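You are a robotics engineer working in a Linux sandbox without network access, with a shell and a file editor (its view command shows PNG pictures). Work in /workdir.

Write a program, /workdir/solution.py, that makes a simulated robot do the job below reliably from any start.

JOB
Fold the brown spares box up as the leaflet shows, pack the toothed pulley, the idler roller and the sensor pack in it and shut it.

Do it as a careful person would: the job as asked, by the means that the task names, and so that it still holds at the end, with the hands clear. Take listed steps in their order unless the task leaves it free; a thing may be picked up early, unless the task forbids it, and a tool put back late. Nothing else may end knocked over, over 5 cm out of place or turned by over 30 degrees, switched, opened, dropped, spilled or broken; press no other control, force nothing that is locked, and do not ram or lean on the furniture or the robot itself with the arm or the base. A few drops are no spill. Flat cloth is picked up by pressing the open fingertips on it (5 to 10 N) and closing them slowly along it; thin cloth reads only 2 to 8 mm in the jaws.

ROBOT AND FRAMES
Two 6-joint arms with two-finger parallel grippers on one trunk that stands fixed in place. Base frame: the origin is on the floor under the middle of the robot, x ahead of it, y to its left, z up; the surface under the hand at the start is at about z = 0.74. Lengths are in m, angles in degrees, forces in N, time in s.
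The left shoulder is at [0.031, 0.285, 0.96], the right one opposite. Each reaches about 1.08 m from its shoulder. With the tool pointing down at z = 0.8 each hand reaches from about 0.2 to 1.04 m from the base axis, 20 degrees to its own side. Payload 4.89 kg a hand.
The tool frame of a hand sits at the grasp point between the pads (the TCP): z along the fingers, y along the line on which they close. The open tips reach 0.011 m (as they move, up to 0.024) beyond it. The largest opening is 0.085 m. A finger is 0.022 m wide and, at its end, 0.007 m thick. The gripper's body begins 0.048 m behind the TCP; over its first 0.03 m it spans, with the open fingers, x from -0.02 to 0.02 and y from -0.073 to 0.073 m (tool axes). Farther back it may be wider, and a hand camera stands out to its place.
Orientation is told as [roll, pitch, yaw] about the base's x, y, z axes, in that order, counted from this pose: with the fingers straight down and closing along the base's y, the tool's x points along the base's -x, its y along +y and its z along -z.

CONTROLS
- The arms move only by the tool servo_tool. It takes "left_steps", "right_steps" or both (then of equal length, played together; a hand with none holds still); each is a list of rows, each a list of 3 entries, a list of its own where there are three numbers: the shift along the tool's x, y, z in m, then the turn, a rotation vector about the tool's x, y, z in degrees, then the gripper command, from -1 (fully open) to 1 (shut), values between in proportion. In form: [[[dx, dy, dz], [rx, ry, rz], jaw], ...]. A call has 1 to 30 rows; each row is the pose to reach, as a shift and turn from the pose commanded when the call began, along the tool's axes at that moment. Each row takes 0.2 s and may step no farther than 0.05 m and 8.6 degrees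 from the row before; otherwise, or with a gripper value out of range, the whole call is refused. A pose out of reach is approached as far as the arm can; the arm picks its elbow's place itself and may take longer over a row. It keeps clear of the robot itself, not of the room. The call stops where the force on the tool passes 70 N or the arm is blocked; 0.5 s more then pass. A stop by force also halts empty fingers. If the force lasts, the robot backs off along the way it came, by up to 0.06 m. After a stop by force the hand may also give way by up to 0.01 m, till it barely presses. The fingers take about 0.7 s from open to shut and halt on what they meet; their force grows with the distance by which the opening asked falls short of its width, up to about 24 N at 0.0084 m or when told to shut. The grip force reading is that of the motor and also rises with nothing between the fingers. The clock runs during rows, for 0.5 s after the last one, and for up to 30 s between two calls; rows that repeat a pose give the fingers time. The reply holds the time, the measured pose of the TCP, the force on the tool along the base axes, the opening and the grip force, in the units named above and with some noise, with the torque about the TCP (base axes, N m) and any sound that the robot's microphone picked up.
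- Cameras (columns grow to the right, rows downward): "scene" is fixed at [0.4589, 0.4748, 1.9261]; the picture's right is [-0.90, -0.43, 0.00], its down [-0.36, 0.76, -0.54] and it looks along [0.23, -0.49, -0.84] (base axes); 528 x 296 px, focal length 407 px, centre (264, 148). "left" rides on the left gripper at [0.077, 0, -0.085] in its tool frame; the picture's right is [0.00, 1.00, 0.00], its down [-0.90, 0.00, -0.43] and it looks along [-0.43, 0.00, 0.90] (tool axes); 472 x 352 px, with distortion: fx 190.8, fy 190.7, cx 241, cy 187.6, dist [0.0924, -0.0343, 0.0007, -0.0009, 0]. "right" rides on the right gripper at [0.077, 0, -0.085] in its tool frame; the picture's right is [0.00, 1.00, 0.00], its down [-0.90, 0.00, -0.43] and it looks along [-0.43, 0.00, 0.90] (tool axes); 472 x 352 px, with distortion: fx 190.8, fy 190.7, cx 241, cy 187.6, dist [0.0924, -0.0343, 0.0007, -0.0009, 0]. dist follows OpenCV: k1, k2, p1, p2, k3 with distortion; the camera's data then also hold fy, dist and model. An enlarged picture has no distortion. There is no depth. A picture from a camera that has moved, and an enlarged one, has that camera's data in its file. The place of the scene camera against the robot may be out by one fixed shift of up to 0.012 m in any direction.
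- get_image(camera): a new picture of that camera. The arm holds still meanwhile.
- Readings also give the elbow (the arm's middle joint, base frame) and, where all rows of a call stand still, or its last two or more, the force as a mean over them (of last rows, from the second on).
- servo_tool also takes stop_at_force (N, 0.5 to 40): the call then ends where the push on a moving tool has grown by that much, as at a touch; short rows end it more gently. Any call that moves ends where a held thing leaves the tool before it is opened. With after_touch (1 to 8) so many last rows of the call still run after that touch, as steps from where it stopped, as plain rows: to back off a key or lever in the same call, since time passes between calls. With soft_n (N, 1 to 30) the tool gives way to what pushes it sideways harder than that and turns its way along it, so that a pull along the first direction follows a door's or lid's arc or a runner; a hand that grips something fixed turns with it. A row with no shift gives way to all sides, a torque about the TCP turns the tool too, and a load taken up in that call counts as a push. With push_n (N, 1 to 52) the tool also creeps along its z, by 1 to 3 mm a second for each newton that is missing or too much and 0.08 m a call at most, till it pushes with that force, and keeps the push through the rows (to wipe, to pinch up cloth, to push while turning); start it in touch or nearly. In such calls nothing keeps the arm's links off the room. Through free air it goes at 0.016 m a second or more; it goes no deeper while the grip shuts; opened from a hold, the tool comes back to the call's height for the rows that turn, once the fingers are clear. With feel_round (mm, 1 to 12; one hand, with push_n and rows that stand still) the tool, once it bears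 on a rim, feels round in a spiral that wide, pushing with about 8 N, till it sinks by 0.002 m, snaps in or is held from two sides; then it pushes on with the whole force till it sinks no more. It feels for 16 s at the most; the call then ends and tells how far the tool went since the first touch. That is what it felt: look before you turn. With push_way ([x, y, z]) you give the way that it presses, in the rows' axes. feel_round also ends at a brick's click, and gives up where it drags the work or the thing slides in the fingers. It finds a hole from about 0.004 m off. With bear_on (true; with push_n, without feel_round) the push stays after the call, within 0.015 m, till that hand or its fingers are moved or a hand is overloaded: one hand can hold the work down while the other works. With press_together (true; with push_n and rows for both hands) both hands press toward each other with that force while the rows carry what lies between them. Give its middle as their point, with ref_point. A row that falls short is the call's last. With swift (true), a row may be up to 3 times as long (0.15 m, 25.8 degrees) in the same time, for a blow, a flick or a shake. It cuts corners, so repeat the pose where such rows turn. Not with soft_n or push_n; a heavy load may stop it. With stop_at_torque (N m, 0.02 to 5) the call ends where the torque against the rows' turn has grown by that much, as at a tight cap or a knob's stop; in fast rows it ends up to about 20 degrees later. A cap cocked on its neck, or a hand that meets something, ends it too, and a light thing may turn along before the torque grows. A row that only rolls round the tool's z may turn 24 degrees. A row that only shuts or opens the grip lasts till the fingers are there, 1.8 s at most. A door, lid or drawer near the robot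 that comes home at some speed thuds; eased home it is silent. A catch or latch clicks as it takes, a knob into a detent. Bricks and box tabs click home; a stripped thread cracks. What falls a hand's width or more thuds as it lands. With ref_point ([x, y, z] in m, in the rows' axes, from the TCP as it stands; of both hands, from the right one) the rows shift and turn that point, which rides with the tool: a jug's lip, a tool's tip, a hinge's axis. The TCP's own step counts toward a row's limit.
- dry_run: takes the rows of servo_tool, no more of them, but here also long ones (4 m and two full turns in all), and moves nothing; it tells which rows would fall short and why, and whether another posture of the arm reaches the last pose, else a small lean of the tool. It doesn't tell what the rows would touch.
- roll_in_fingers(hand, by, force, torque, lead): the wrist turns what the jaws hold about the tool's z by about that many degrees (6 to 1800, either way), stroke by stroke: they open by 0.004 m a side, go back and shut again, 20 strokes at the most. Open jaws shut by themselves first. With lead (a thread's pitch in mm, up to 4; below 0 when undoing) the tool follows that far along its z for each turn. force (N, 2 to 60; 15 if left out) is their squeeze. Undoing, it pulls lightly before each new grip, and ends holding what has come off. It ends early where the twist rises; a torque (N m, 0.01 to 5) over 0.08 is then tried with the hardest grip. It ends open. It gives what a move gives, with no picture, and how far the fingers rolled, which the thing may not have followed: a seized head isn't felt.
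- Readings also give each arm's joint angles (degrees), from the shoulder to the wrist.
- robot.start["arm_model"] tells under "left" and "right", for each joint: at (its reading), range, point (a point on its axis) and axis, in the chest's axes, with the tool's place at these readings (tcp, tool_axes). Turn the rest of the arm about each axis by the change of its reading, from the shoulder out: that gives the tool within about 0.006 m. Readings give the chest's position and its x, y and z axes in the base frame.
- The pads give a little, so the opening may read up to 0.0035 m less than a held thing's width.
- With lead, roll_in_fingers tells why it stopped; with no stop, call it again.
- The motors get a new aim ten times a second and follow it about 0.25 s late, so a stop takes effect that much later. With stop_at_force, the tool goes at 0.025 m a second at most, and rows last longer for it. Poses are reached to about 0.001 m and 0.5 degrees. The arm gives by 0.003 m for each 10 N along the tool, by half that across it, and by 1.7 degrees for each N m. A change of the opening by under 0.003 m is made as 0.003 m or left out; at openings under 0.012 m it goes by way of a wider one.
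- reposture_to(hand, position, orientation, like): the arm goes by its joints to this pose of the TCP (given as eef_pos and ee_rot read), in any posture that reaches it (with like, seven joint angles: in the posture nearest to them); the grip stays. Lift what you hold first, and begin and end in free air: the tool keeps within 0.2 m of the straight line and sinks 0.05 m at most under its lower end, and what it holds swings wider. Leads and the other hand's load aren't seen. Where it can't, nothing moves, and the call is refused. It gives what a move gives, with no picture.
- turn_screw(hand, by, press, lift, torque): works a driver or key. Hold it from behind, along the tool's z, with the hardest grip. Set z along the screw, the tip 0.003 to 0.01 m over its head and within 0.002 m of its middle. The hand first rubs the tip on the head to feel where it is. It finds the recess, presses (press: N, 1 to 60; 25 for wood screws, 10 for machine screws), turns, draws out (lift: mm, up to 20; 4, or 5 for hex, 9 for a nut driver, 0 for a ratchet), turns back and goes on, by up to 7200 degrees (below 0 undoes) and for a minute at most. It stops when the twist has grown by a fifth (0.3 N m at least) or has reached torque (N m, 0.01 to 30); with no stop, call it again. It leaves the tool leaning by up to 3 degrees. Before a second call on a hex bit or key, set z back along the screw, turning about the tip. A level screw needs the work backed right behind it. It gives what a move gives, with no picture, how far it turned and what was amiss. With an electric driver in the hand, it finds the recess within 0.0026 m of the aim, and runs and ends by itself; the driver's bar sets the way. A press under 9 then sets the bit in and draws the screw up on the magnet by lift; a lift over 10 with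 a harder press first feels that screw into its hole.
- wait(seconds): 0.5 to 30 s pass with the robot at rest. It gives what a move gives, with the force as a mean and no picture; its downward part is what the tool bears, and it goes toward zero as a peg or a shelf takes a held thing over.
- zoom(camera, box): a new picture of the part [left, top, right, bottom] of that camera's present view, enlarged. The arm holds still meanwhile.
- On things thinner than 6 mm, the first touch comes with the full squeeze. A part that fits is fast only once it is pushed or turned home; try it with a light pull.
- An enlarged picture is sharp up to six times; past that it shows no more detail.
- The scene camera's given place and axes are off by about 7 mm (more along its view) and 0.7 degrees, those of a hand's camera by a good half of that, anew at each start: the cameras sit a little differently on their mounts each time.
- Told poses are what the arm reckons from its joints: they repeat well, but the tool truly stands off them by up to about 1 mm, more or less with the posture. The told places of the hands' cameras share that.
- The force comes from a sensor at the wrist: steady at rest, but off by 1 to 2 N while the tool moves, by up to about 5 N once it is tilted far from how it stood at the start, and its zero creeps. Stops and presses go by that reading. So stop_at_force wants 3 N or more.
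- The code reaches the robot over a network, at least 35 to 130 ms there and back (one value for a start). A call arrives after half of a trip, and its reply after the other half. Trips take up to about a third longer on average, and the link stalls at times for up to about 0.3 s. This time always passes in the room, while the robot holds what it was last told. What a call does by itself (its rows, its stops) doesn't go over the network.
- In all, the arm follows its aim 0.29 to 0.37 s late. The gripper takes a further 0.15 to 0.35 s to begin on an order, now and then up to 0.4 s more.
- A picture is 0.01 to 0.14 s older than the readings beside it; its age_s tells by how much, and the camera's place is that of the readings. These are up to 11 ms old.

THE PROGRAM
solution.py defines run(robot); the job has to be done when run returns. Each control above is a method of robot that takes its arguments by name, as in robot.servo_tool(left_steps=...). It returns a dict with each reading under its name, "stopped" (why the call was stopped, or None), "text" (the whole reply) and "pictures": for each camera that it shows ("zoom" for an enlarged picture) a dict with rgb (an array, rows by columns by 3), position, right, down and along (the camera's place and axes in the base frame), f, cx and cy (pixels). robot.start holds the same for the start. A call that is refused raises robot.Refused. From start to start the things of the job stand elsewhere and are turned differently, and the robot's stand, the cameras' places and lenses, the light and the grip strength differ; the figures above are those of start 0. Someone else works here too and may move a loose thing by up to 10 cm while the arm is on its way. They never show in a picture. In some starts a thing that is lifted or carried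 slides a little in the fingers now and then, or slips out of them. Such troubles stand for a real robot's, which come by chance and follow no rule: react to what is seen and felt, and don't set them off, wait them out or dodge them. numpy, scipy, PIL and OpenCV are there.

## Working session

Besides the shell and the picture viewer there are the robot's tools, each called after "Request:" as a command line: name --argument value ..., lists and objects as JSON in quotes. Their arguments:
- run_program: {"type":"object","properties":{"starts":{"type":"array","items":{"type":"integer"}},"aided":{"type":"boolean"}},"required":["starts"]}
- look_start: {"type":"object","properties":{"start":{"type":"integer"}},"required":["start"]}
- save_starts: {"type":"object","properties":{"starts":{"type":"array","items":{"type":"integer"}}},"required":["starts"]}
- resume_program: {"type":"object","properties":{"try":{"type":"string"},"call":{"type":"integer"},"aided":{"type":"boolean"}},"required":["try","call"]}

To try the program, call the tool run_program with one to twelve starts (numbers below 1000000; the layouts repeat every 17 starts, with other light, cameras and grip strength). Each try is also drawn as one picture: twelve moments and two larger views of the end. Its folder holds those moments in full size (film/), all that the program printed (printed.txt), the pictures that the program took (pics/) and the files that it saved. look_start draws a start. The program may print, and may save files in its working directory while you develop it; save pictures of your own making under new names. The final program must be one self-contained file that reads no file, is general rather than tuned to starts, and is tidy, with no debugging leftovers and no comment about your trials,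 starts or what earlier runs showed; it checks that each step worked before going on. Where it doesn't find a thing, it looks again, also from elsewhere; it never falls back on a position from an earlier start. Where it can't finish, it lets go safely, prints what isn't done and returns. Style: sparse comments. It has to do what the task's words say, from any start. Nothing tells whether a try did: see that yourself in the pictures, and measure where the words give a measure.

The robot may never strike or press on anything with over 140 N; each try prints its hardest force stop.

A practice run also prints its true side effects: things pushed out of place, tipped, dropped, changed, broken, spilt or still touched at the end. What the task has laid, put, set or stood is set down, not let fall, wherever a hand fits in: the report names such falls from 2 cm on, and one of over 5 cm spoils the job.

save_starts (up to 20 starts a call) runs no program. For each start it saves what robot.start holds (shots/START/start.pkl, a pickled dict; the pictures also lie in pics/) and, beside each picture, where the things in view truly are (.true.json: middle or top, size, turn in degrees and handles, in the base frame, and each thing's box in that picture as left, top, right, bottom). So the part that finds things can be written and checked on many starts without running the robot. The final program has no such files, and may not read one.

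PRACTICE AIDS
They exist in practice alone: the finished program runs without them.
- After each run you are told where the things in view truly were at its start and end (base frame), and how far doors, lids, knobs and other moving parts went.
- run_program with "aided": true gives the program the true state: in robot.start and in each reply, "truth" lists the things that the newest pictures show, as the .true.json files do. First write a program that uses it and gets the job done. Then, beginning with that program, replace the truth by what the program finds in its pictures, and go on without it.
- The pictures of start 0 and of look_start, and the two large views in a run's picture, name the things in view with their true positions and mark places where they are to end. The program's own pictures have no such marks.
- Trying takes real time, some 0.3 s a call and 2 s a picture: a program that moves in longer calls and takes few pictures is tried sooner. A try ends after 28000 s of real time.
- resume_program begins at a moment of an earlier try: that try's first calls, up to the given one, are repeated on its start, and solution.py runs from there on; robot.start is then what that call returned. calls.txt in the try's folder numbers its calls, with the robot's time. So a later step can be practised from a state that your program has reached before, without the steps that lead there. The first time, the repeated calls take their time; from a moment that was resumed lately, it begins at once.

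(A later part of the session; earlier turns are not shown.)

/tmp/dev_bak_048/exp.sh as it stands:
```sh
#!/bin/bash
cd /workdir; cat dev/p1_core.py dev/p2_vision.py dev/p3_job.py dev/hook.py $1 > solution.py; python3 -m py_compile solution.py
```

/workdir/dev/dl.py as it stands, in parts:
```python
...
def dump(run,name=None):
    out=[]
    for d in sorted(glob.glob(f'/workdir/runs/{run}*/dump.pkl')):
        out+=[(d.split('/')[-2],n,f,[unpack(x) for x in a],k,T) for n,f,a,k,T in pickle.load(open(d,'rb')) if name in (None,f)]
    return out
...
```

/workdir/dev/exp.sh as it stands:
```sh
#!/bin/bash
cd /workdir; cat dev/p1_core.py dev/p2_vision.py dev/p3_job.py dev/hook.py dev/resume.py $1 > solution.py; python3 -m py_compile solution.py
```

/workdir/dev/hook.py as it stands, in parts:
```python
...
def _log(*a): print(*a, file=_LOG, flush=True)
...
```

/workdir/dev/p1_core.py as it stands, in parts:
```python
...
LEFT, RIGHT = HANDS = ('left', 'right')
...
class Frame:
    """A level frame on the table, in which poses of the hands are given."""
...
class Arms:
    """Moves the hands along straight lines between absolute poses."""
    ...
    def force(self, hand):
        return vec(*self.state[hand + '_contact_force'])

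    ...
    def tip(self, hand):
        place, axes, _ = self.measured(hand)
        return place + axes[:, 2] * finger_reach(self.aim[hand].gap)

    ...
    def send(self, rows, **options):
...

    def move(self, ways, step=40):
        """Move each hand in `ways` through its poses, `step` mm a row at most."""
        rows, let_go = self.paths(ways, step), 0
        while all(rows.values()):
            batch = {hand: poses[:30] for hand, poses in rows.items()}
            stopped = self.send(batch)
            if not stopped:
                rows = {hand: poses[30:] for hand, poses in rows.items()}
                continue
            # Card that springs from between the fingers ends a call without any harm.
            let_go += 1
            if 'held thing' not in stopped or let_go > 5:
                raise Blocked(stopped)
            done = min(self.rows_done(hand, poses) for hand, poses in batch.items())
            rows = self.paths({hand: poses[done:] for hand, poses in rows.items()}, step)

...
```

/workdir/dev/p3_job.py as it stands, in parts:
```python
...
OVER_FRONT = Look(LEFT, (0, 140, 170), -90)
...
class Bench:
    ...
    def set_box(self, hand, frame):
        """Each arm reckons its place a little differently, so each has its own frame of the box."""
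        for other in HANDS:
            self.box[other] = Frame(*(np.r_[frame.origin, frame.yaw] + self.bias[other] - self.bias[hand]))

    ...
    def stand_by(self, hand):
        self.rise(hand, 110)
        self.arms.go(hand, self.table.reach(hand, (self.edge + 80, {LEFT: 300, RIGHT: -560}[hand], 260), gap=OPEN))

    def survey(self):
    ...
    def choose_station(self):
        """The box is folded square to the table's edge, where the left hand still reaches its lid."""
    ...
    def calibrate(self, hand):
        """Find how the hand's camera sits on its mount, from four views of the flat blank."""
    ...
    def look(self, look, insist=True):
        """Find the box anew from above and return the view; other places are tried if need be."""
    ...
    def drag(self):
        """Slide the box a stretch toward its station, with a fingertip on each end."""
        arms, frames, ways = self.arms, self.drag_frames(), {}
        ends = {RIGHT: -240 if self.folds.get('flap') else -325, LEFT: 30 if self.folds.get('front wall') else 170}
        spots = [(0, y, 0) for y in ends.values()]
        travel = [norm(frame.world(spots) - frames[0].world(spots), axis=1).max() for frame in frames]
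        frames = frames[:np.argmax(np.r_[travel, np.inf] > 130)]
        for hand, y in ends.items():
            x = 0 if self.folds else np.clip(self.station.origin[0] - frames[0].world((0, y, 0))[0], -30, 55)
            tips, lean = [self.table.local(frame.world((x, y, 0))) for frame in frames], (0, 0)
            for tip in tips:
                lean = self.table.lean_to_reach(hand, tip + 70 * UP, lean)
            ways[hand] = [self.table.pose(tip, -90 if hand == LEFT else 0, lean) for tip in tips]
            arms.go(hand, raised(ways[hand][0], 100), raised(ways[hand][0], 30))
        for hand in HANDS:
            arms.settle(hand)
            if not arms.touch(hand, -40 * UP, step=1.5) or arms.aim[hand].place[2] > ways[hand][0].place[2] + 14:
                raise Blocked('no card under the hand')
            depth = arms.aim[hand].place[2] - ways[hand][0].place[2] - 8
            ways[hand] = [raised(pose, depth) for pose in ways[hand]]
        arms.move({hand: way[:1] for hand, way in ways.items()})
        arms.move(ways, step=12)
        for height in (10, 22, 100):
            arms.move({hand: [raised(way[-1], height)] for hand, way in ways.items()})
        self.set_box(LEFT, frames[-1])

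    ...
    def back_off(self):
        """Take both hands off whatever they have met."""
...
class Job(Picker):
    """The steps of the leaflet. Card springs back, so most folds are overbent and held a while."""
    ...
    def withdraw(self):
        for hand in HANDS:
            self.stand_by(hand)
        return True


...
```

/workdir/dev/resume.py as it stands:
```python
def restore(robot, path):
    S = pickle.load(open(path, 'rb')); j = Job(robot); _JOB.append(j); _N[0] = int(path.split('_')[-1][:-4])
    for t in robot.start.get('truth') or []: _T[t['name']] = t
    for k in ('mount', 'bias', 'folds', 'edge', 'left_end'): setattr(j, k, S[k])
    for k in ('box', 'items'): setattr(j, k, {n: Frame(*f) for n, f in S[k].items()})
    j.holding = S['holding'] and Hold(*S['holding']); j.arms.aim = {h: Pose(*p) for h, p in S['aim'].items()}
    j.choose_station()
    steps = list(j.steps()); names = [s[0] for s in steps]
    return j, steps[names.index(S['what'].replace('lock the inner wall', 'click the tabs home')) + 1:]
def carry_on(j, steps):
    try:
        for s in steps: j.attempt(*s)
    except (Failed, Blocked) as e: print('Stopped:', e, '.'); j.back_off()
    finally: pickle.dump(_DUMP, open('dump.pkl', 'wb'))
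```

```bash
cd /workdir && cat > /tmp/exp_drag3.py <<'EOF'
def run(robot):
    j = Job(robot); _JOB.append(j); _N[0] = 27
    for t in robot.start.get('truth') or []: _T[t['name']] = t
    j.set_box(LEFT, Frame(596.5, -84.4, 740, -14.0)); j.edge = 454; j.left_end = 454; j.choose_station()
    j.mount[LEFT] = np.array([-0.6, -5.5, 9.3, 0.2, 0.1, 0.2, -0.1])
    forward = j.drag_frames
    def back():
        (x, y, z), yaw = j.box[LEFT].origin, j.box[LEFT].yaw
        return [Frame(x + (600 - x) * t, y + (-82 - y) * t, z, yaw + (-16 - yaw) * t) for t in np.linspace(0, 1, 10)]
    for i in range(8):
        for name, frames in (('fwd', forward), ('back', back)):
            j.drag_frames = frames
            b = j.box[LEFT]
            try: j.drag(); res = 'ok'
            except Blocked as e:
                res = str(e)[:40] + f' L{j.arms.tip(LEFT)} R{j.arms.tip(RIGHT)}'; j.back_off()
            print(i, name, b.origin[:2], round(b.yaw, 1), res)
            j.stand_by(RIGHT); j.look(OVER_FRONT)
EOF
dev/exp.sh /tmp/exp_drag3.py
```

```text
(no output)
```

Request:
resume_program --try "065_start20402" --call 27 --aided false

```text
start 20402: the program ran to its end; ended at 499 s after 272 calls; force stops 0; side effects: none; picture: runs/069_start20402/film.png
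truly, at the start (base frame, m): brown spares box middle [0.596, -0.085, 0.741], turned 166.0 degrees; toothed pulley middle [0.705, 0.247, 0.75], turned 14.0 degrees; brown spares box inside top [0.595, -0.087, 0.743], turned 166.0 degrees; idler roller middle [0.585, 0.245, 0.75], turned 175.0 degrees; sensor pack middle [0.844, 0.145, 0.75], turned 96.0 degrees; brown spares box back wall middle [0.568, -0.195, 0.741], turned to -0.0 degrees (shut 90.0, open 0.0); brown spares box right back ear middle [0.454, -0.166, 0.741], turned to 0.0 degrees (shut 90.0, open 0.0); brown spares box right side middle [0.481, -0.056, 0.741], turned to -0.0 degrees (shut 90.0, open 0.0); brown spares box lid middle [0.542, -0.3, 0.741], turned to 0.0 degrees (shut 90.0, open 0.0); brown spares box right lid wing middle [0.437, -0.277, 0.741], turned to 0.0 degrees (shut 90.0, open 0.0); brown spares box left back ear middle [0.683, -0.223, 0.741], turned to 0.0 degrees (shut 90.0, open 0.0); brown spares box left side middle [0.711, -0.114, 0.741], turned to 0.0 degrees (shut 90.0, open 0.0); brown spares box left lid wing middle [0.646, -0.329, 0.741], turned to 0.0 degrees (shut 90.0, open 0.0); brown spares box front wall middle [0.623, 0.025, 0.741], turned to -0.0 degrees (shut 90.0, open 0.0); brown spares box right front ear middle [0.508, 0.053, 0.741], turned to -0.0 degrees (shut 90.0, open 0.0); brown spares box lid flap middle [0.517, -0.4, 0.741], turned to 0.0 degrees (shut 90.0, open 0.0)
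truly, at the end (base frame, m): brown spares box middle [0.591, -0.093, 0.742], turned 167.0 degrees; toothed pulley middle [0.705, 0.247, 0.75], turned 14.0 degrees; brown spares box inside top [0.591, -0.095, 0.743], turned 167.0 degrees; idler roller middle [0.585, 0.245, 0.75], turned 175.0 degrees; sensor pack middle [0.844, 0.145, 0.75], turned 96.0 degrees; brown spares box wall top middle [0.624, 0.046, 0.742], turned to -0.1 degrees (shut 90.0, open 0.0); brown spares box inner wall middle [0.631, 0.075, 0.742], turned to 0.1 degrees (shut 90.0, open 0.0); brown spares box front wall middle [0.617, 0.017, 0.742], turned to 0.0 degrees (shut 90.0, open 0.0); brown spares box left front ear middle [0.732, -0.01, 0.742], turned to 0.2 degrees (shut 90.0, open 0.0); brown spares box right front ear middle [0.502, 0.043, 0.742], turned to 0.0 degrees (shut 90.0, open 0.0); brown spares box left side middle [0.706, -0.12, 0.742], turned to 0.2 degrees (shut 90.0, open 0.0); brown spares box right side middle [0.476, -0.066, 0.742], turned to 0.1 degrees (shut 90.0, open 0.0); brown spares box lid flap middle [0.518, -0.409, 0.742], turned to -0.0 degrees (shut 90.0, open 0.0); brown spares box back wall middle [0.566, -0.203, 0.742], turned to -0.0 degrees (shut 90.0, open 0.0); brown spares box left back ear middle [0.681, -0.229, 0.742], turned to 0.1 degrees (shut 90.0, open 0.0); brown spares box right back ear middle [0.451, -0.176, 0.742], turned to 0.2 degrees (shut 90.0, open 0.0)
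truly, parts that move: brown spares box back wall turns from 90 (shut) to 0 (open) degrees: -0 at the start, -0 to -0 on the way, -0 at the end; brown spares box right back ear turns from 90 (shut) to 0 (open) degrees: 0 at the start, 0 to 0.2 on the way, 0.2 at the end; brown spares box right side turns from 90 (shut) to 0 (open) degrees: -0 at the start, -0 to 0.1 on the way, 0.1 at the end; brown spares box lid turns from 90 (shut) to 0 (open) degrees: 0 at the start, -0.1 to 0 on the way, 0 at the end; brown spares box right lid wing turns from 90 (shut) to 0 (open) degrees: 0 at the start, 0 to 0.4 on the way, 0.4 at the end; brown spares box left back ear turns from 90 (shut) to 0 (open) degrees: 0 at the start, 0 to 0.1 on the way, 0.1 at the end; brown spares box left side turns from 90 (shut) to 0 (open) degrees: 0 at the start, 0 to 0.2 on the way, 0.2 at the end; brown spares box left lid wing turns from 90 (shut) to 0 (open) degrees: 0 at the start, 0 to 0.5 on the way, 0.4 at the end
0 fwd [596.5 -84.4] -14.0 ok
0 back [ 570.4 -145.3] -2.4 ok
1 fwd [592.  -92.7] -13.3 ok
1 back [ 570.6 -144.3] -2.1 ok
2 fwd [591. -92.] -13.0 ok
2 back [ 569.9 -144.3] -2.1 ok
3 fwd [591.3 -93.9] -13.0 ok
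3 back [ 571.  -144.9] -2.3 ok
4 fwd [591.3 -92.9] -13.0 ok
4 back [ 570.3 -144.9] -2.1 ok
5 fwd [592.  -93.4] -13.0 ok
5 back [ 570.4 -144.4] -2.2 ok
6 fwd [591.3 -92.3] -13.2 ok
6 back [ 570.8 -144.5] -2.0 ok
7 fwd [590.9 -92.2] -13.2 ok
7 back [ 569.6 -144.7] -2.1 ok
```

```bash
cd /workdir && cat > /tmp/exp_drag4.py <<'EOF'
_c2 = Arms.call
def _spy(self, control, **kw):
    if _N[0] == 34: pickle.dump(kw, open('rows35.pkl', 'wb'))
    r = _c2(self, control, **kw)
    if _N[0] in (34, 35): print(r['text'])
    if _N[0] == 35: raise SystemExit
    return r
Arms.call = _spy
_r3 = run
def run(robot):
    try: _r3(robot)
    except SystemExit: pass
EOF
dev/exp.sh /tmp/exp_drag4.py
```

```text
(no output)
```

Request:
resume_program --try "065_start20402" --call 0 --aided false

```text
refused: call: 1 to 650 in that try
```

Request:
run_program --starts '[20402]' --aided true

```text
start 20402: the program ran to its end; ended at 59 s after 35 calls; force stops 0; side effects: spares box inner is still touched; spares box flap is still touched; picture: runs/070_start20402/film.png
truly, at the start (base frame, m): brown spares box middle [0.596, -0.085, 0.741], turned 166.0 degrees; toothed pulley middle [0.705, 0.247, 0.75], turned 14.0 degrees; brown spares box inside top [0.595, -0.087, 0.743], turned 166.0 degrees; idler roller middle [0.585, 0.245, 0.75], turned 175.0 degrees; sensor pack middle [0.844, 0.145, 0.75], turned 96.0 degrees; brown spares box back wall middle [0.568, -0.195, 0.741], turned to -0.0 degrees (shut 90.0, open 0.0); brown spares box right back ear middle [0.454, -0.166, 0.741], turned to 0.0 degrees (shut 90.0, open 0.0); brown spares box right side middle [0.481, -0.056, 0.741], turned to -0.0 degrees (shut 90.0, open 0.0); brown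 spares box lid middle [0.542, -0.3, 0.741], turned to 0.0 degrees (shut 90.0, open 0.0); brown spares box right lid wing middle [0.437, -0.277, 0.741], turned to 0.0 degrees (shut 90.0, open 0.0); brown spares box left back ear middle [0.683, -0.223, 0.741], turned to 0.0 degrees (shut 90.0, open 0.0); brown spares box left side middle [0.711, -0.114, 0.741], turned to 0.0 degrees (shut 90.0, open 0.0); brown spares box left lid wing middle [0.646, -0.329, 0.741], turned to 0.0 degrees (shut 90.0, open 0.0); brown spares box front wall middle [0.623, 0.025, 0.741], turned to -0.0 degrees (shut 90.0, open 0.0); brown spares box right front ear middle [0.508, 0.053, 0.741], turned to -0.0 degrees (shut 90.0, open 0.0); brown spares box lid flap middle [0.517, -0.4, 0.741], turned to 0.0 degrees (shut 90.0, open 0.0)
truly, at the end (base frame, m): brown spares box middle [0.572, -0.144, 0.742], turned 178.0 degrees; toothed pulley middle [0.705, 0.247, 0.75], turned 14.0 degrees; brown spares box inside top [0.572, -0.145, 0.743], turned 178.0 degrees; idler roller middle [0.585, 0.245, 0.75], turned 175.0 degrees; sensor pack middle [0.844, 0.145, 0.75], turned 96.0 degrees; brown spares box lid flap middle [0.56, -0.468, 0.741], turned to -0.1 degrees (shut 90.0, open 0.0); brown spares box inner wall middle [0.579, 0.029, 0.741], turned to 0.2 degrees (shut 90.0, open 0.0); brown spares box wall top middle [0.578, -0.001, 0.741], turned to -0.2 degrees (shut 90.0, open 0.0); brown spares box front wall middle [0.577, -0.031, 0.741], turned to -0.0 degrees (shut 90.0, open 0.0); brown spares box right front ear middle [0.459, -0.027, 0.742], turned to 0.0 degrees (shut 90.0, open 0.0); brown spares box lid middle [0.564, -0.365, 0.741], turned to -0.0 degrees (shut 90.0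, open 0.0); brown spares box left lid wing middle [0.671, -0.373, 0.742], turned to 0.1 degrees (shut 90.0, open 0.0); brown spares box left front ear middle [0.695, -0.036, 0.742], turned to 0.0 degrees (shut 90.0, open 0.0); brown spares box right side middle [0.454, -0.139, 0.742], turned to 0.0 degrees (shut 90.0, open 0.0); brown spares box right lid wing middle [0.456, -0.364, 0.742], turned to 0.1 degrees (shut 90.0, open 0.0); brown spares box back wall middle [0.568, -0.257, 0.742], turned to 0.0 degrees (shut 90.0, open 0.0)
truly, parts that move: brown spares box back wall turns from 90 (shut) to 0 (open) degrees: -0 at the start, -0 to -0 on the way, 0 at the end; brown spares box right back ear turns from 90 (shut) to 0 (open) degrees: 0 at the start, 0 to 0 on the way, 0 at the end; brown spares box right side turns from 90 (shut) to 0 (open) degrees: -0 at the start, -0 to -0 on the way, 0 at the end; brown spares box lid turns from 90 (shut) to 0 (open) degrees: 0 at the start, 0 to 0 on the way, -0 at the end; brown spares box right lid wing turns from 90 (shut) to 0 (open) degrees: 0 at the start, 0 to 0.1 on the way, 0.1 at the end; brown spares box left back ear turns from 90 (shut) to 0 (open) degrees: 0 at the start, 0 to 0 on the way, 0 at the end; brown spares box left side turns from 90 (shut) to 0 (open) degrees: 0 at the start, 0 to 0 on the way, 0 at the end; brown spares box left lid wing turns from 90 (shut) to 0 (open) degrees: 0 at the start, 0 to 0.1 on the way, 0.1 at the end
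time_s: 54.2
left_eef_pos: [0.6089, 0.0881, 0.7664]
left_ee_rot: [0.4, -0.1, -90.1]
left_contact_force: [-4.1, 2.1, 18.2]
left_ft_torque: [0.03, 0.11, 0.02]
left_opening: 0.0
left_grasp_force: 29.8
left_joint angles: [19.1, 37.8, 0.0, 99.5, 137.7, 90.0, -71.0]
left_elbow: [0.3039, 0.328, 1.2962]
right_eef_pos: [0.5592, -0.4102, 0.7665]
right_ee_rot: [0.0, -0.3, -0.1]
right_contact_force: [-3.6, 1.0, 19.3]
right_ft_torque: [-0.04, 0.17, 0.0]
right_opening: 0.0
right_grasp_force: 29.8
right_joint angles: [-14.5, 25.2, 0.0, 124.2, 149.6, 89.9, -14.4]
right_elbow: [0.237, -0.458, 1.3449]
left joints allow a turn about the tool's z of: [100.0, -240.0]
right joints allow a turn about the tool's z of: [190.0, -160.0]
chest position: [-0.001, 0.0002, 0.9601]
chest axes: [[1.0, 0.0, 0.0009], [0.0, 1.0, -0.0003], [-0.0009, 0.0003, 1.0]]
time_s: 58.8
left_eef_pos: [0.5323, 0.0219, 0.7668]
left_ee_rot: [0.4, 0.1, -89.9]
left_contact_force: [0.6, 8.3, 17.3]
left_ft_torque: [0.0, 0.05, 0.05]
left_opening: 0.0
left_grasp_force: 29.9
left_joint angles: [27.7, 35.6, 0.0, 103.8, 139.7, 90.3, -62.2]
left_elbow: [0.2763, 0.299, 1.3048]
right_eef_pos: [0.6047, -0.4727, 0.7664]
right_ee_rot: [0.3, -0.3, 0.1]
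right_contact_force: [-0.8, 7.1, 18.9]
right_ft_torque: [0.13, 0.06, 0.04]
right_opening: 0.0
right_grasp_force: 30.2
right_joint angles: [-19.9, 29.3, 0.0, 116.2, 145.6, 89.6, -20.0]
right_elbow: [0.2579, -0.484, 1.3302]
left joints allow a turn about the tool's z of: [110.0, -230.0]
right joints allow a turn about the tool's z of: [190.0, -150.0]
chest position: [-0.0008, 0.0005, 0.9601]
chest axes: [[1.0, 0.0, 0.0007], [0.0, 1.0, -0.0006], [-0.0007, 0.0006, 1.0]]
```

Request:
run_program --starts '[20402]' --aided false

```text
start 20402: the program ran to its end; ended at 59 s after 35 calls; force stops 0; side effects: spares box inner is still touched; spares box flap is still touched; picture: runs/071_start20402/film.png
truly, at the start (base frame, m): brown spares box middle [0.596, -0.085, 0.741], turned 166.0 degrees; toothed pulley middle [0.705, 0.247, 0.75], turned 14.0 degrees; brown spares box inside top [0.595, -0.087, 0.743], turned 166.0 degrees; idler roller middle [0.585, 0.245, 0.75], turned 175.0 degrees; sensor pack middle [0.844, 0.145, 0.75], turned 96.0 degrees; brown spares box back wall middle [0.568, -0.195, 0.741], turned to -0.0 degrees (shut 90.0, open 0.0); brown spares box right back ear middle [0.454, -0.166, 0.741], turned to 0.0 degrees (shut 90.0, open 0.0); brown spares box right side middle [0.481, -0.056, 0.741], turned to -0.0 degrees (shut 90.0, open 0.0); brown spares box lid middle [0.542, -0.3, 0.741], turned to 0.0 degrees (shut 90.0, open 0.0); brown spares box right lid wing middle [0.437, -0.277, 0.741], turned to 0.0 degrees (shut 90.0, open 0.0); brown spares box left back ear middle [0.683, -0.223, 0.741], turned to 0.0 degrees (shut 90.0, open 0.0); brown spares box left side middle [0.711, -0.114, 0.741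], turned to 0.0 degrees (shut 90.0, open 0.0); brown spares box left lid wing middle [0.646, -0.329, 0.741], turned to 0.0 degrees (shut 90.0, open 0.0); brown spares box front wall middle [0.623, 0.025, 0.741], turned to -0.0 degrees (shut 90.0, open 0.0); brown spares box right front ear middle [0.508, 0.053, 0.741], turned to -0.0 degrees (shut 90.0, open 0.0); brown spares box lid flap middle [0.517, -0.4, 0.741], turned to 0.0 degrees (shut 90.0, open 0.0)
truly, at the end (base frame, m): brown spares box middle [0.573, -0.144, 0.742], turned 178.0 degrees; toothed pulley middle [0.705, 0.247, 0.75], turned 14.0 degrees; brown spares box inside top [0.573, -0.146, 0.743], turned 178.0 degrees; idler roller middle [0.585, 0.245, 0.75], turned 175.0 degrees; sensor pack middle [0.844, 0.145, 0.75], turned 96.0 degrees; brown spares box lid flap middle [0.56, -0.468, 0.741], turned to -0.1 degrees (shut 90.0, open 0.0); brown spares box inner wall middle [0.58, 0.028, 0.741], turned to 0.3 degrees (shut 90.0, open 0.0); brown spares box wall top middle [0.579, -0.001, 0.741], turned to -0.2 degrees (shut 90.0, open 0.0); brown spares box front wall middle [0.578, -0.031, 0.741], turned to -0.0 degrees (shut 90.0, open 0.0); brown spares box right front ear middle [0.46, -0.027, 0.742], turned to 0.1 degrees (shut 90.0, open 0.0); brown spares box lid middle [0.564, -0.365, 0.741], turned to -0.0 degrees (shut 90.0, open 0.0); brown spares box left lid wing middle [0.672, -0.373, 0.742], turned to 0.2 degrees (shut 90.0, open 0.0); brown spares box left front ear middle [0.695, -0.036, 0.742], turned to 0.1 degrees (shut 90.0, open 0.0); brown spares box right side middle [0.455, -0.139, 0.742], turned to 0.0 degrees (shut 90.0, open 0.0); brown spares box right lid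 wing middle [0.457, -0.364, 0.742], turned to 0.2 degrees (shut 90.0, open 0.0); brown spares box back wall middle [0.569, -0.257, 0.741], turned to 0.0 degrees (shut 90.0, open 0.0)
truly, parts that move: brown spares box back wall turns from 90 (shut) to 0 (open) degrees: -0 at the start, -0 to -0 on the way, 0 at the end; brown spares box right back ear turns from 90 (shut) to 0 (open) degrees: 0 at the start, 0 to 0 on the way, 0 at the end; brown spares box right side turns from 90 (shut) to 0 (open) degrees: -0 at the start, -0 to -0 on the way, 0 at the end; brown spares box lid turns from 90 (shut) to 0 (open) degrees: 0 at the start, 0 to 0 on the way, -0 at the end; brown spares box right lid wing turns from 90 (shut) to 0 (open) degrees: 0 at the start, 0 to 0.2 on the way, 0.2 at the end; brown spares box left back ear turns from 90 (shut) to 0 (open) degrees: 0 at the start, 0 to 0 on the way, 0 at the end; brown spares box left side turns from 90 (shut) to 0 (open) degrees: 0 at the start, 0 to 0 on the way, 0 at the end; brown spares box left lid wing turns from 90 (shut) to 0 (open) degrees: 0 at the start, 0 to 0.2 on the way, 0.2 at the end
time_s: 54.4
left_eef_pos: [0.6091, 0.088, 0.7664]
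left_ee_rot: [0.2, -0.1, -90.1]
left_contact_force: [-4.5, 2.1, 17.6]
left_ft_torque: [-0.01, 0.06, 0.02]
left_opening: 0.0
left_grasp_force: 29.8
left_joint angles: [19.1, 37.9, 0.0, 99.3, 137.3, 89.9, -71.1]
left_elbow: [0.3039, 0.328, 1.2952]
right_eef_pos: [0.5593, -0.4099, 0.7665]
right_ee_rot: [0.1, -0.2, 0.0]
right_contact_force: [-3.5, 0.7, 19.3]
right_ft_torque: [0.01, 0.13, 0.02]
right_opening: 0.0
right_grasp_force: 29.8
right_joint angles: [-14.5, 25.2, 0.0, 124.1, 149.4, 89.8, -14.5]
right_elbow: [0.237, -0.458, 1.3449]
left joints allow a turn about the tool's z of: [100.0, -240.0]
right joints allow a turn about the tool's z of: [190.0, -160.0]
chest position: [-0.001, 0.0002, 0.9601]
chest axes: [[1.0, 0.0, 0.0009], [0.0, 1.0, -0.0003], [-0.0009, 0.0003, 1.0]]
time_s: 59.1
left_eef_pos: [0.5321, 0.0218, 0.7668]
left_ee_rot: [0.5, 0.1, -90.0]
left_contact_force: [0.3, 6.5, 17.4]
left_ft_torque: [0.12, 0.0, 0.04]
left_opening: 0.0
left_grasp_force: 29.9
left_joint angles: [27.8, 35.6, 0.0, 103.8, 139.7, 90.3, -62.3]
left_elbow: [0.2763, 0.299, 1.3048]
right_eef_pos: [0.6044, -0.4731, 0.7664]
right_ee_rot: [0.5, -0.4, 0.1]
right_contact_force: [0.7, 7.7, 17.8]
right_ft_torque: [0.1, 0.04, 0.01]
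right_opening: 0.0
right_grasp_force: 30.2
right_joint angles: [-20.0, 29.3, 0.0, 116.3, 145.8, 89.4, -20.1]
right_elbow: [0.2579, -0.485, 1.3312]
left joints allow a turn about the tool's z of: [110.0, -230.0]
right joints allow a turn about the tool's z of: [190.0, -150.0]
chest position: [-0.0007, 0.0005, 0.9601]
chest axes: [[1.0, 0.0, 0.0006], [0.0, 1.0, -0.0006], [-0.0006, 0.0006, 1.0]]
```

```bash
cd /workdir && grep -H 'force on the tool passed' runs/*/log.txt | grep -v EXC | sed 's/stops so far.*//' | cut -c1-250; echo; echo "drags logged:"; for d in runs/05[48]_* runs/063_*; do n=$(grep -E 'drag:[0-9]+<' $d/log.txt | awk '{print $3}' | sort | uniq -c | sort -k2 | awk '{print $1}' | tr '\n' ' '); echo -n "$(basename $d)[$n] "; done; echo; cp /tmp/solution_final_068.py solution.py
```

```text
runs/021_start3/log.txt:STOP stopped in row 6 (left hand): the force on the tool passed its limit at 72 N (the readings are from after the stop); the commanded pose is now the measured one
runs/021_start3/log.txt:STOP stopped in row 6 (left hand): the force on the tool passed its limit at 73 N (the readings are from after the stop); the commanded pose is now the measured one
runs/031_start3/log.txt:STOP stopped in row 1 (left hand): the force on the tool passed its limit at 81 N (the readings are from after the stop); the commanded pose is now the measured one
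runs/031_start3/log.txt:STOP stopped in row 1 (left hand): the force on the tool passed its limit at 102 N (the readings are from after the stop); the commanded pose is now the measured one
runs/033_start3/log.txt:STOP stopped in row 1 (left hand): the force on the tool passed its limit at 70 N (the readings are from after the stop); the commanded pose is now the measured one
runs/046_start0/log.txt:#79 122s drag:735<bring_to_station:976 L[-101.    42.2    6.8] F[ 0.8 -0.1  1.2] g0 R[ -12.5 -205.1    3.4] F[ 0.7 -1.3  1.1] g0 box[-33.6  22.7]  STOP stopped in row 15 (right hand): the force on the tool passed 
runs/065_start20402/log.txt:#35 58s drag:761<bring_to_station:1035 L[-100.1  135.6    3.2] F[-0.1 -0.7  0. ] g0 R[  90.8 -327.5    2.7] F[-0.9 -0.2  3.9] g0  STOP stopped in row 15 (right hand): the force on the tool passed 

drags logged:
054_start10[4 4 2 3 6 ] 054_start11[4 4 2 2 6 ] 054_start12[4 4 2 2 6 ] 054_start14[2 2 1 1 3 ] 054_start15[4 4 2 2 6 ] 054_start16[4 4 2 2 6 ] 054_start2[4 4 2 2 6 ] 054_start4[2 2 1 1 3 ] 054_start5[4 4 2 2 6 ] 054_start6[4 4 2 2 6 ] 054_start7[4 4 2 2 6 ] 054_start9[6 6 3 3 9 ] 058_start17[8 8 4 4 12 ] 058_start18[6 6 3 3 9 ] 058_start20[4 4 2 2 6 ] 058_start25[4 4 2 2 6 ] 058_start28[4 4 2 2 6 ] 058_start30[8 8 4 4 12 ] 058_start36[4 4 2 2 6 ] 058_start38[2 2 1 1 3 ] 058_start40[6 6 3 3 9 ] 058_start43[8 8 4 4 12 ] 058_start46[6 6 3 3 9 ] 058_start50[6 6 3 3 9 ] 063_start1001[6 6 3 3 9 ] 063_start10010[4 4 2 2 6 ] 063_start11011[6 6 3 3 9 ] 063_start12012[6 6 3 3 9 ] 063_start2002[8 1 8 4 4 12 ] 063_start3003[4 4 2 2 6 ] 063_start4004[8 8 4 4 12 ] 063_start5005[6 6 3 3 9 ] 063_start6006[4 4 2 2 6 ] 063_start7007[4 4 2 2 6 ] 063_start8008[6 6 3 3 9 ] 063_start9009[6 6 3 3 9 ] 
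```

```bash
cd /workdir && grep -n -B14 -A8 'force on the tool passed' runs/046_start0/log.txt | sed 's/stops so far.*//' | cut -c1-230 | head -50; grep -n -A32 'def drag_frames' runs/046_start0/solution.py
```

```text
49-#63 93s carry:926<park:954 L[-211.6  355.5    4.4] F[-0.2 -0.1  0.6] g54   
50-#64 94s carry:927<park:954 L[-211.8  355.3   34.7] F[ 0.1 -0.4 -0.2] g54   
51-#65 95s rise:607<carry:928 L[-211.9  355.4  109.5] F[ 0.1  0.6 -0.7] g54   
52-#66 97s find_items:830<bring_to_station:961 L[-156.5  390.3  290.2] F[-0.3 -0.5 -0.4] g85   
53-  find_item sensor pack span 300 [668. 154.] 0 true [0.667, 0.156, 0.75] 0.0 tilt 0
54-  find_item idler roller span 300 [764. 154.] 0 true [0.764, 0.154, 0.75] 24.0 tilt 0
55-  find_item toothed pulley span 300 [848. 202.] 0 true [0.847, 0.201, 0.75] -74.0 tilt 0
56-#69 103s look:692<bring_to_station:970 L[  0.4 140.5 168.6] F[ 0.5  0.2 -0.2] g85   
57-  fit_box [ 749.2 -249.6  740. ] -19.4 err[ 0.4 -0.5 -0.4] 
58-#72 107s drag:727<bring_to_station:976 R[  -0.9 -230.1   17.6] F[ 0.6  0.9 -0.4] g0   
59-#73 109s drag:727<bring_to_station:976 L[ 0.3 29.5 18.2] F[0.4 0.3 0.4] g0   
60-#75 113s drag:730<bring_to_station:976 L[ 0.  29.5  6.3] F[0.3 0.  1.6] g0  STOP stopped in row 12 (left hand): the force on the tool changed 
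61-#77 117s drag:730<bring_to_station:976 R[  -1.6 -230.8    3.5] F[1.6 0.3 2. ] g0  STOP stopped in row 13 (right hand): the force on the tool change 
62-#78 118s drag:734<bring_to_station:976 L[ 0.1 29.6  6. ] F[-1.5  1.3 10.1] g0 R[  -1.5 -230.7    2.6] F[-5.2 -3.9 15.5] g0   
63:#79 122s drag:735<bring_to_station:976 L[-101.    42.2    6.8] F[ 0.8 -0.1  1.2] g0 R[ -12.5 -205.1    3.4] F[ 0.7 -1.3  1.1] g0 box[-33.6  22.7]  STOP stopped in row 15 (right hand): the force on the tool passed 
64:== find the blank -> EXC Blocked('stopped in row 15 (right hand): the force on the tool passed its limit at 70 N (the readings are from after the stop); the commanded pose is now the measured one')
65-#80 124s back_off:791<_attempt_logged:1409 L[-104.5   48.4   35.3] F[ 0.8  0.2 -0.5] g0 box[-33.3  21.8]   
66-#82 126s rise:607<back_off:793 L[-104.2   48.3  128.9] F[ 0.3 -0.1 -0.8] g0   
67-#83 128s back_off:791<_attempt_logged:1409 R[ -11. -210.   32.] F[ 0.4 -0.1 -0.3] g0   
68-#85 131s rise:607<back_off:793 R[ -10.8 -210.   130.4] F[ 0.9  0.4 -1.1] g0   
69-== find the blank
70-#86 133s rise:607<survey:615 L[-104.6   48.4  330.1] F[ 0.2  0.5 -0.4] g0   
71-#87 135s rise:607<survey:615 R[ -11.9 -210.4  329.3] F[ 0.2  0.3 -1.1] g0   
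72-#88 138s survey:617<find_blank:1318 L[-283.4  354.7  400.4] F[-0.2 -0.4  0. ] g85 R[-151.   -22.3  400. ] F[ 0.1  0.8 -0.6] g85   
712:    def drag_frames(self):
713-        """The box's way to its station: first turned and drawn in, then slid along the edge."""
714-        (x, y, z), yaw, (to_x, to_y, _) = self.box[LEFT].origin, wrap(self.box[LEFT].yaw), self.station.origin
715-        drawn = [Frame(x + (to_x - x) * t, y, z, yaw * (1 - t)) for t in np.linspace(0, 1, 10)]
716-        return drawn + [Frame(to_x, y + (to_y - y) * t, z) for t in np.linspace(0.2, 1, 5)]
717-
718-    def drag(self):
719-        """Slide the box to its station with a fingertip of each hand."""
720-        arms, frames = self.arms, self.drag_frames()
721-        spots, ways = {LEFT: (0, 30), RIGHT: (0, -230)}, {}
722-        for hand, yaw, lean in ((RIGHT, 0, (0, -10)), (LEFT, -90, (0, 15))):
723-            tips = [self.table.local(frame.world((*spots[hand], 0))) for frame in frames]
724-            for tip in tips:
725-                lean = self.table.lean_to_reach(hand, tip + 100 * UP, lean)
726-            ways[hand] = [self.table.pose(tip, yaw, lean) for tip in tips]
727-            arms.go(hand, *[ways[hand][0]._replace(place=ways[hand][0].place + z * UP) for z in (100, 18)])
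728-        for hand in HANDS:
729-            arms.settle(hand)
730-            if not arms.touch(hand, -28 * UP, step=1.5):
731-                raise Blocked('no card under the hand')
732-            depth = arms.aim[hand].place[2] - ways[hand][0].place[2] - 7
733-            ways[hand] = [pose._replace(place=pose.place + depth * UP) for pose in ways[hand]]
734-        arms.move({hand: way[:1] for hand, way in ways.items()})
735-        arms.move(ways, step=30)
736-        for height in (9, 20, 110):
737-            arms.move({hand: [way[-1]._replace(place=way[-1].place + height * UP)] for hand, way in ways.items()})
738-        self.set_box(LEFT, frames[-1])
739-
740-    def hold(self, hold, look):
741-        """Have one hand bear on the box while the other finds it exactly; returns that view."""
742-        if hold != self.holding:
743-            self.release()
744-            if self.outward_move(hold.hand, hold.spot) > self.outward_move(look.hand, look.tip):
```

```bash
cd /workdir && python3 - <<'EOF'
p='dev/p1_core.py'; s=open(p).read()
for old,new in (("    def move(self, ways, step=40):\n","    def move(self, ways, step=40, **options):\n"),("            stopped = self.send(batch)\n","            stopped = self.send(batch, **options)\n")):
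    assert s.count(old)==1; s=s.replace(old,new)
open(p,'w').write(s)
p='dev/p3_job.py'; s=open(p).read()
old="        arms.move(ways, step=12)\n"; new="        arms.move(ways, step=12, stop_at_force=25)\n"
assert s.count(old)==1; open(p,'w').write(s.replace(old,new))
EOF
cat > /tmp/exp_drag5.py <<'EOF'
def run(robot):
    j = Job(robot); _JOB.append(j)
    for t in robot.start.get('truth') or []: _T[t['name']] = t
    j.survey(); j.calibrate(LEFT); j.set_box(LEFT, j.box[LEFT]); j.stand_by(RIGHT); j.look(OVER_FRONT)
    forward = j.drag_frames
    def back():
        (x, y, z), yaw = j.box[LEFT].origin, j.box[LEFT].yaw
        return [Frame(x + (605 - x) * t, y + (-74 - y) * t, z, yaw + (-17 - yaw) * t) for t in np.linspace(0, 1, 10)]
    for i in range(4):
        for name, frames in (('fwd', forward), ('back', back)):
            j.drag_frames = frames
            b = j.box[LEFT]
            try: j.drag(); res = 'ok'
            except Blocked as e:
                res = str(e)[:70] + ' '.join(f' {h[0]}{j.arms.tip(h)} F{j.arms.force(h)}' for h in HANDS); j.back_off()
            _log('DRAG', i, name, b.origin[:2], round(b.yaw, 1), res)
            j.stand_by(RIGHT); j.look(OVER_FRONT)
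    j.withdraw()
EOF
dev/exp.sh /tmp/exp_drag5.py
```

```text
(no output)
```

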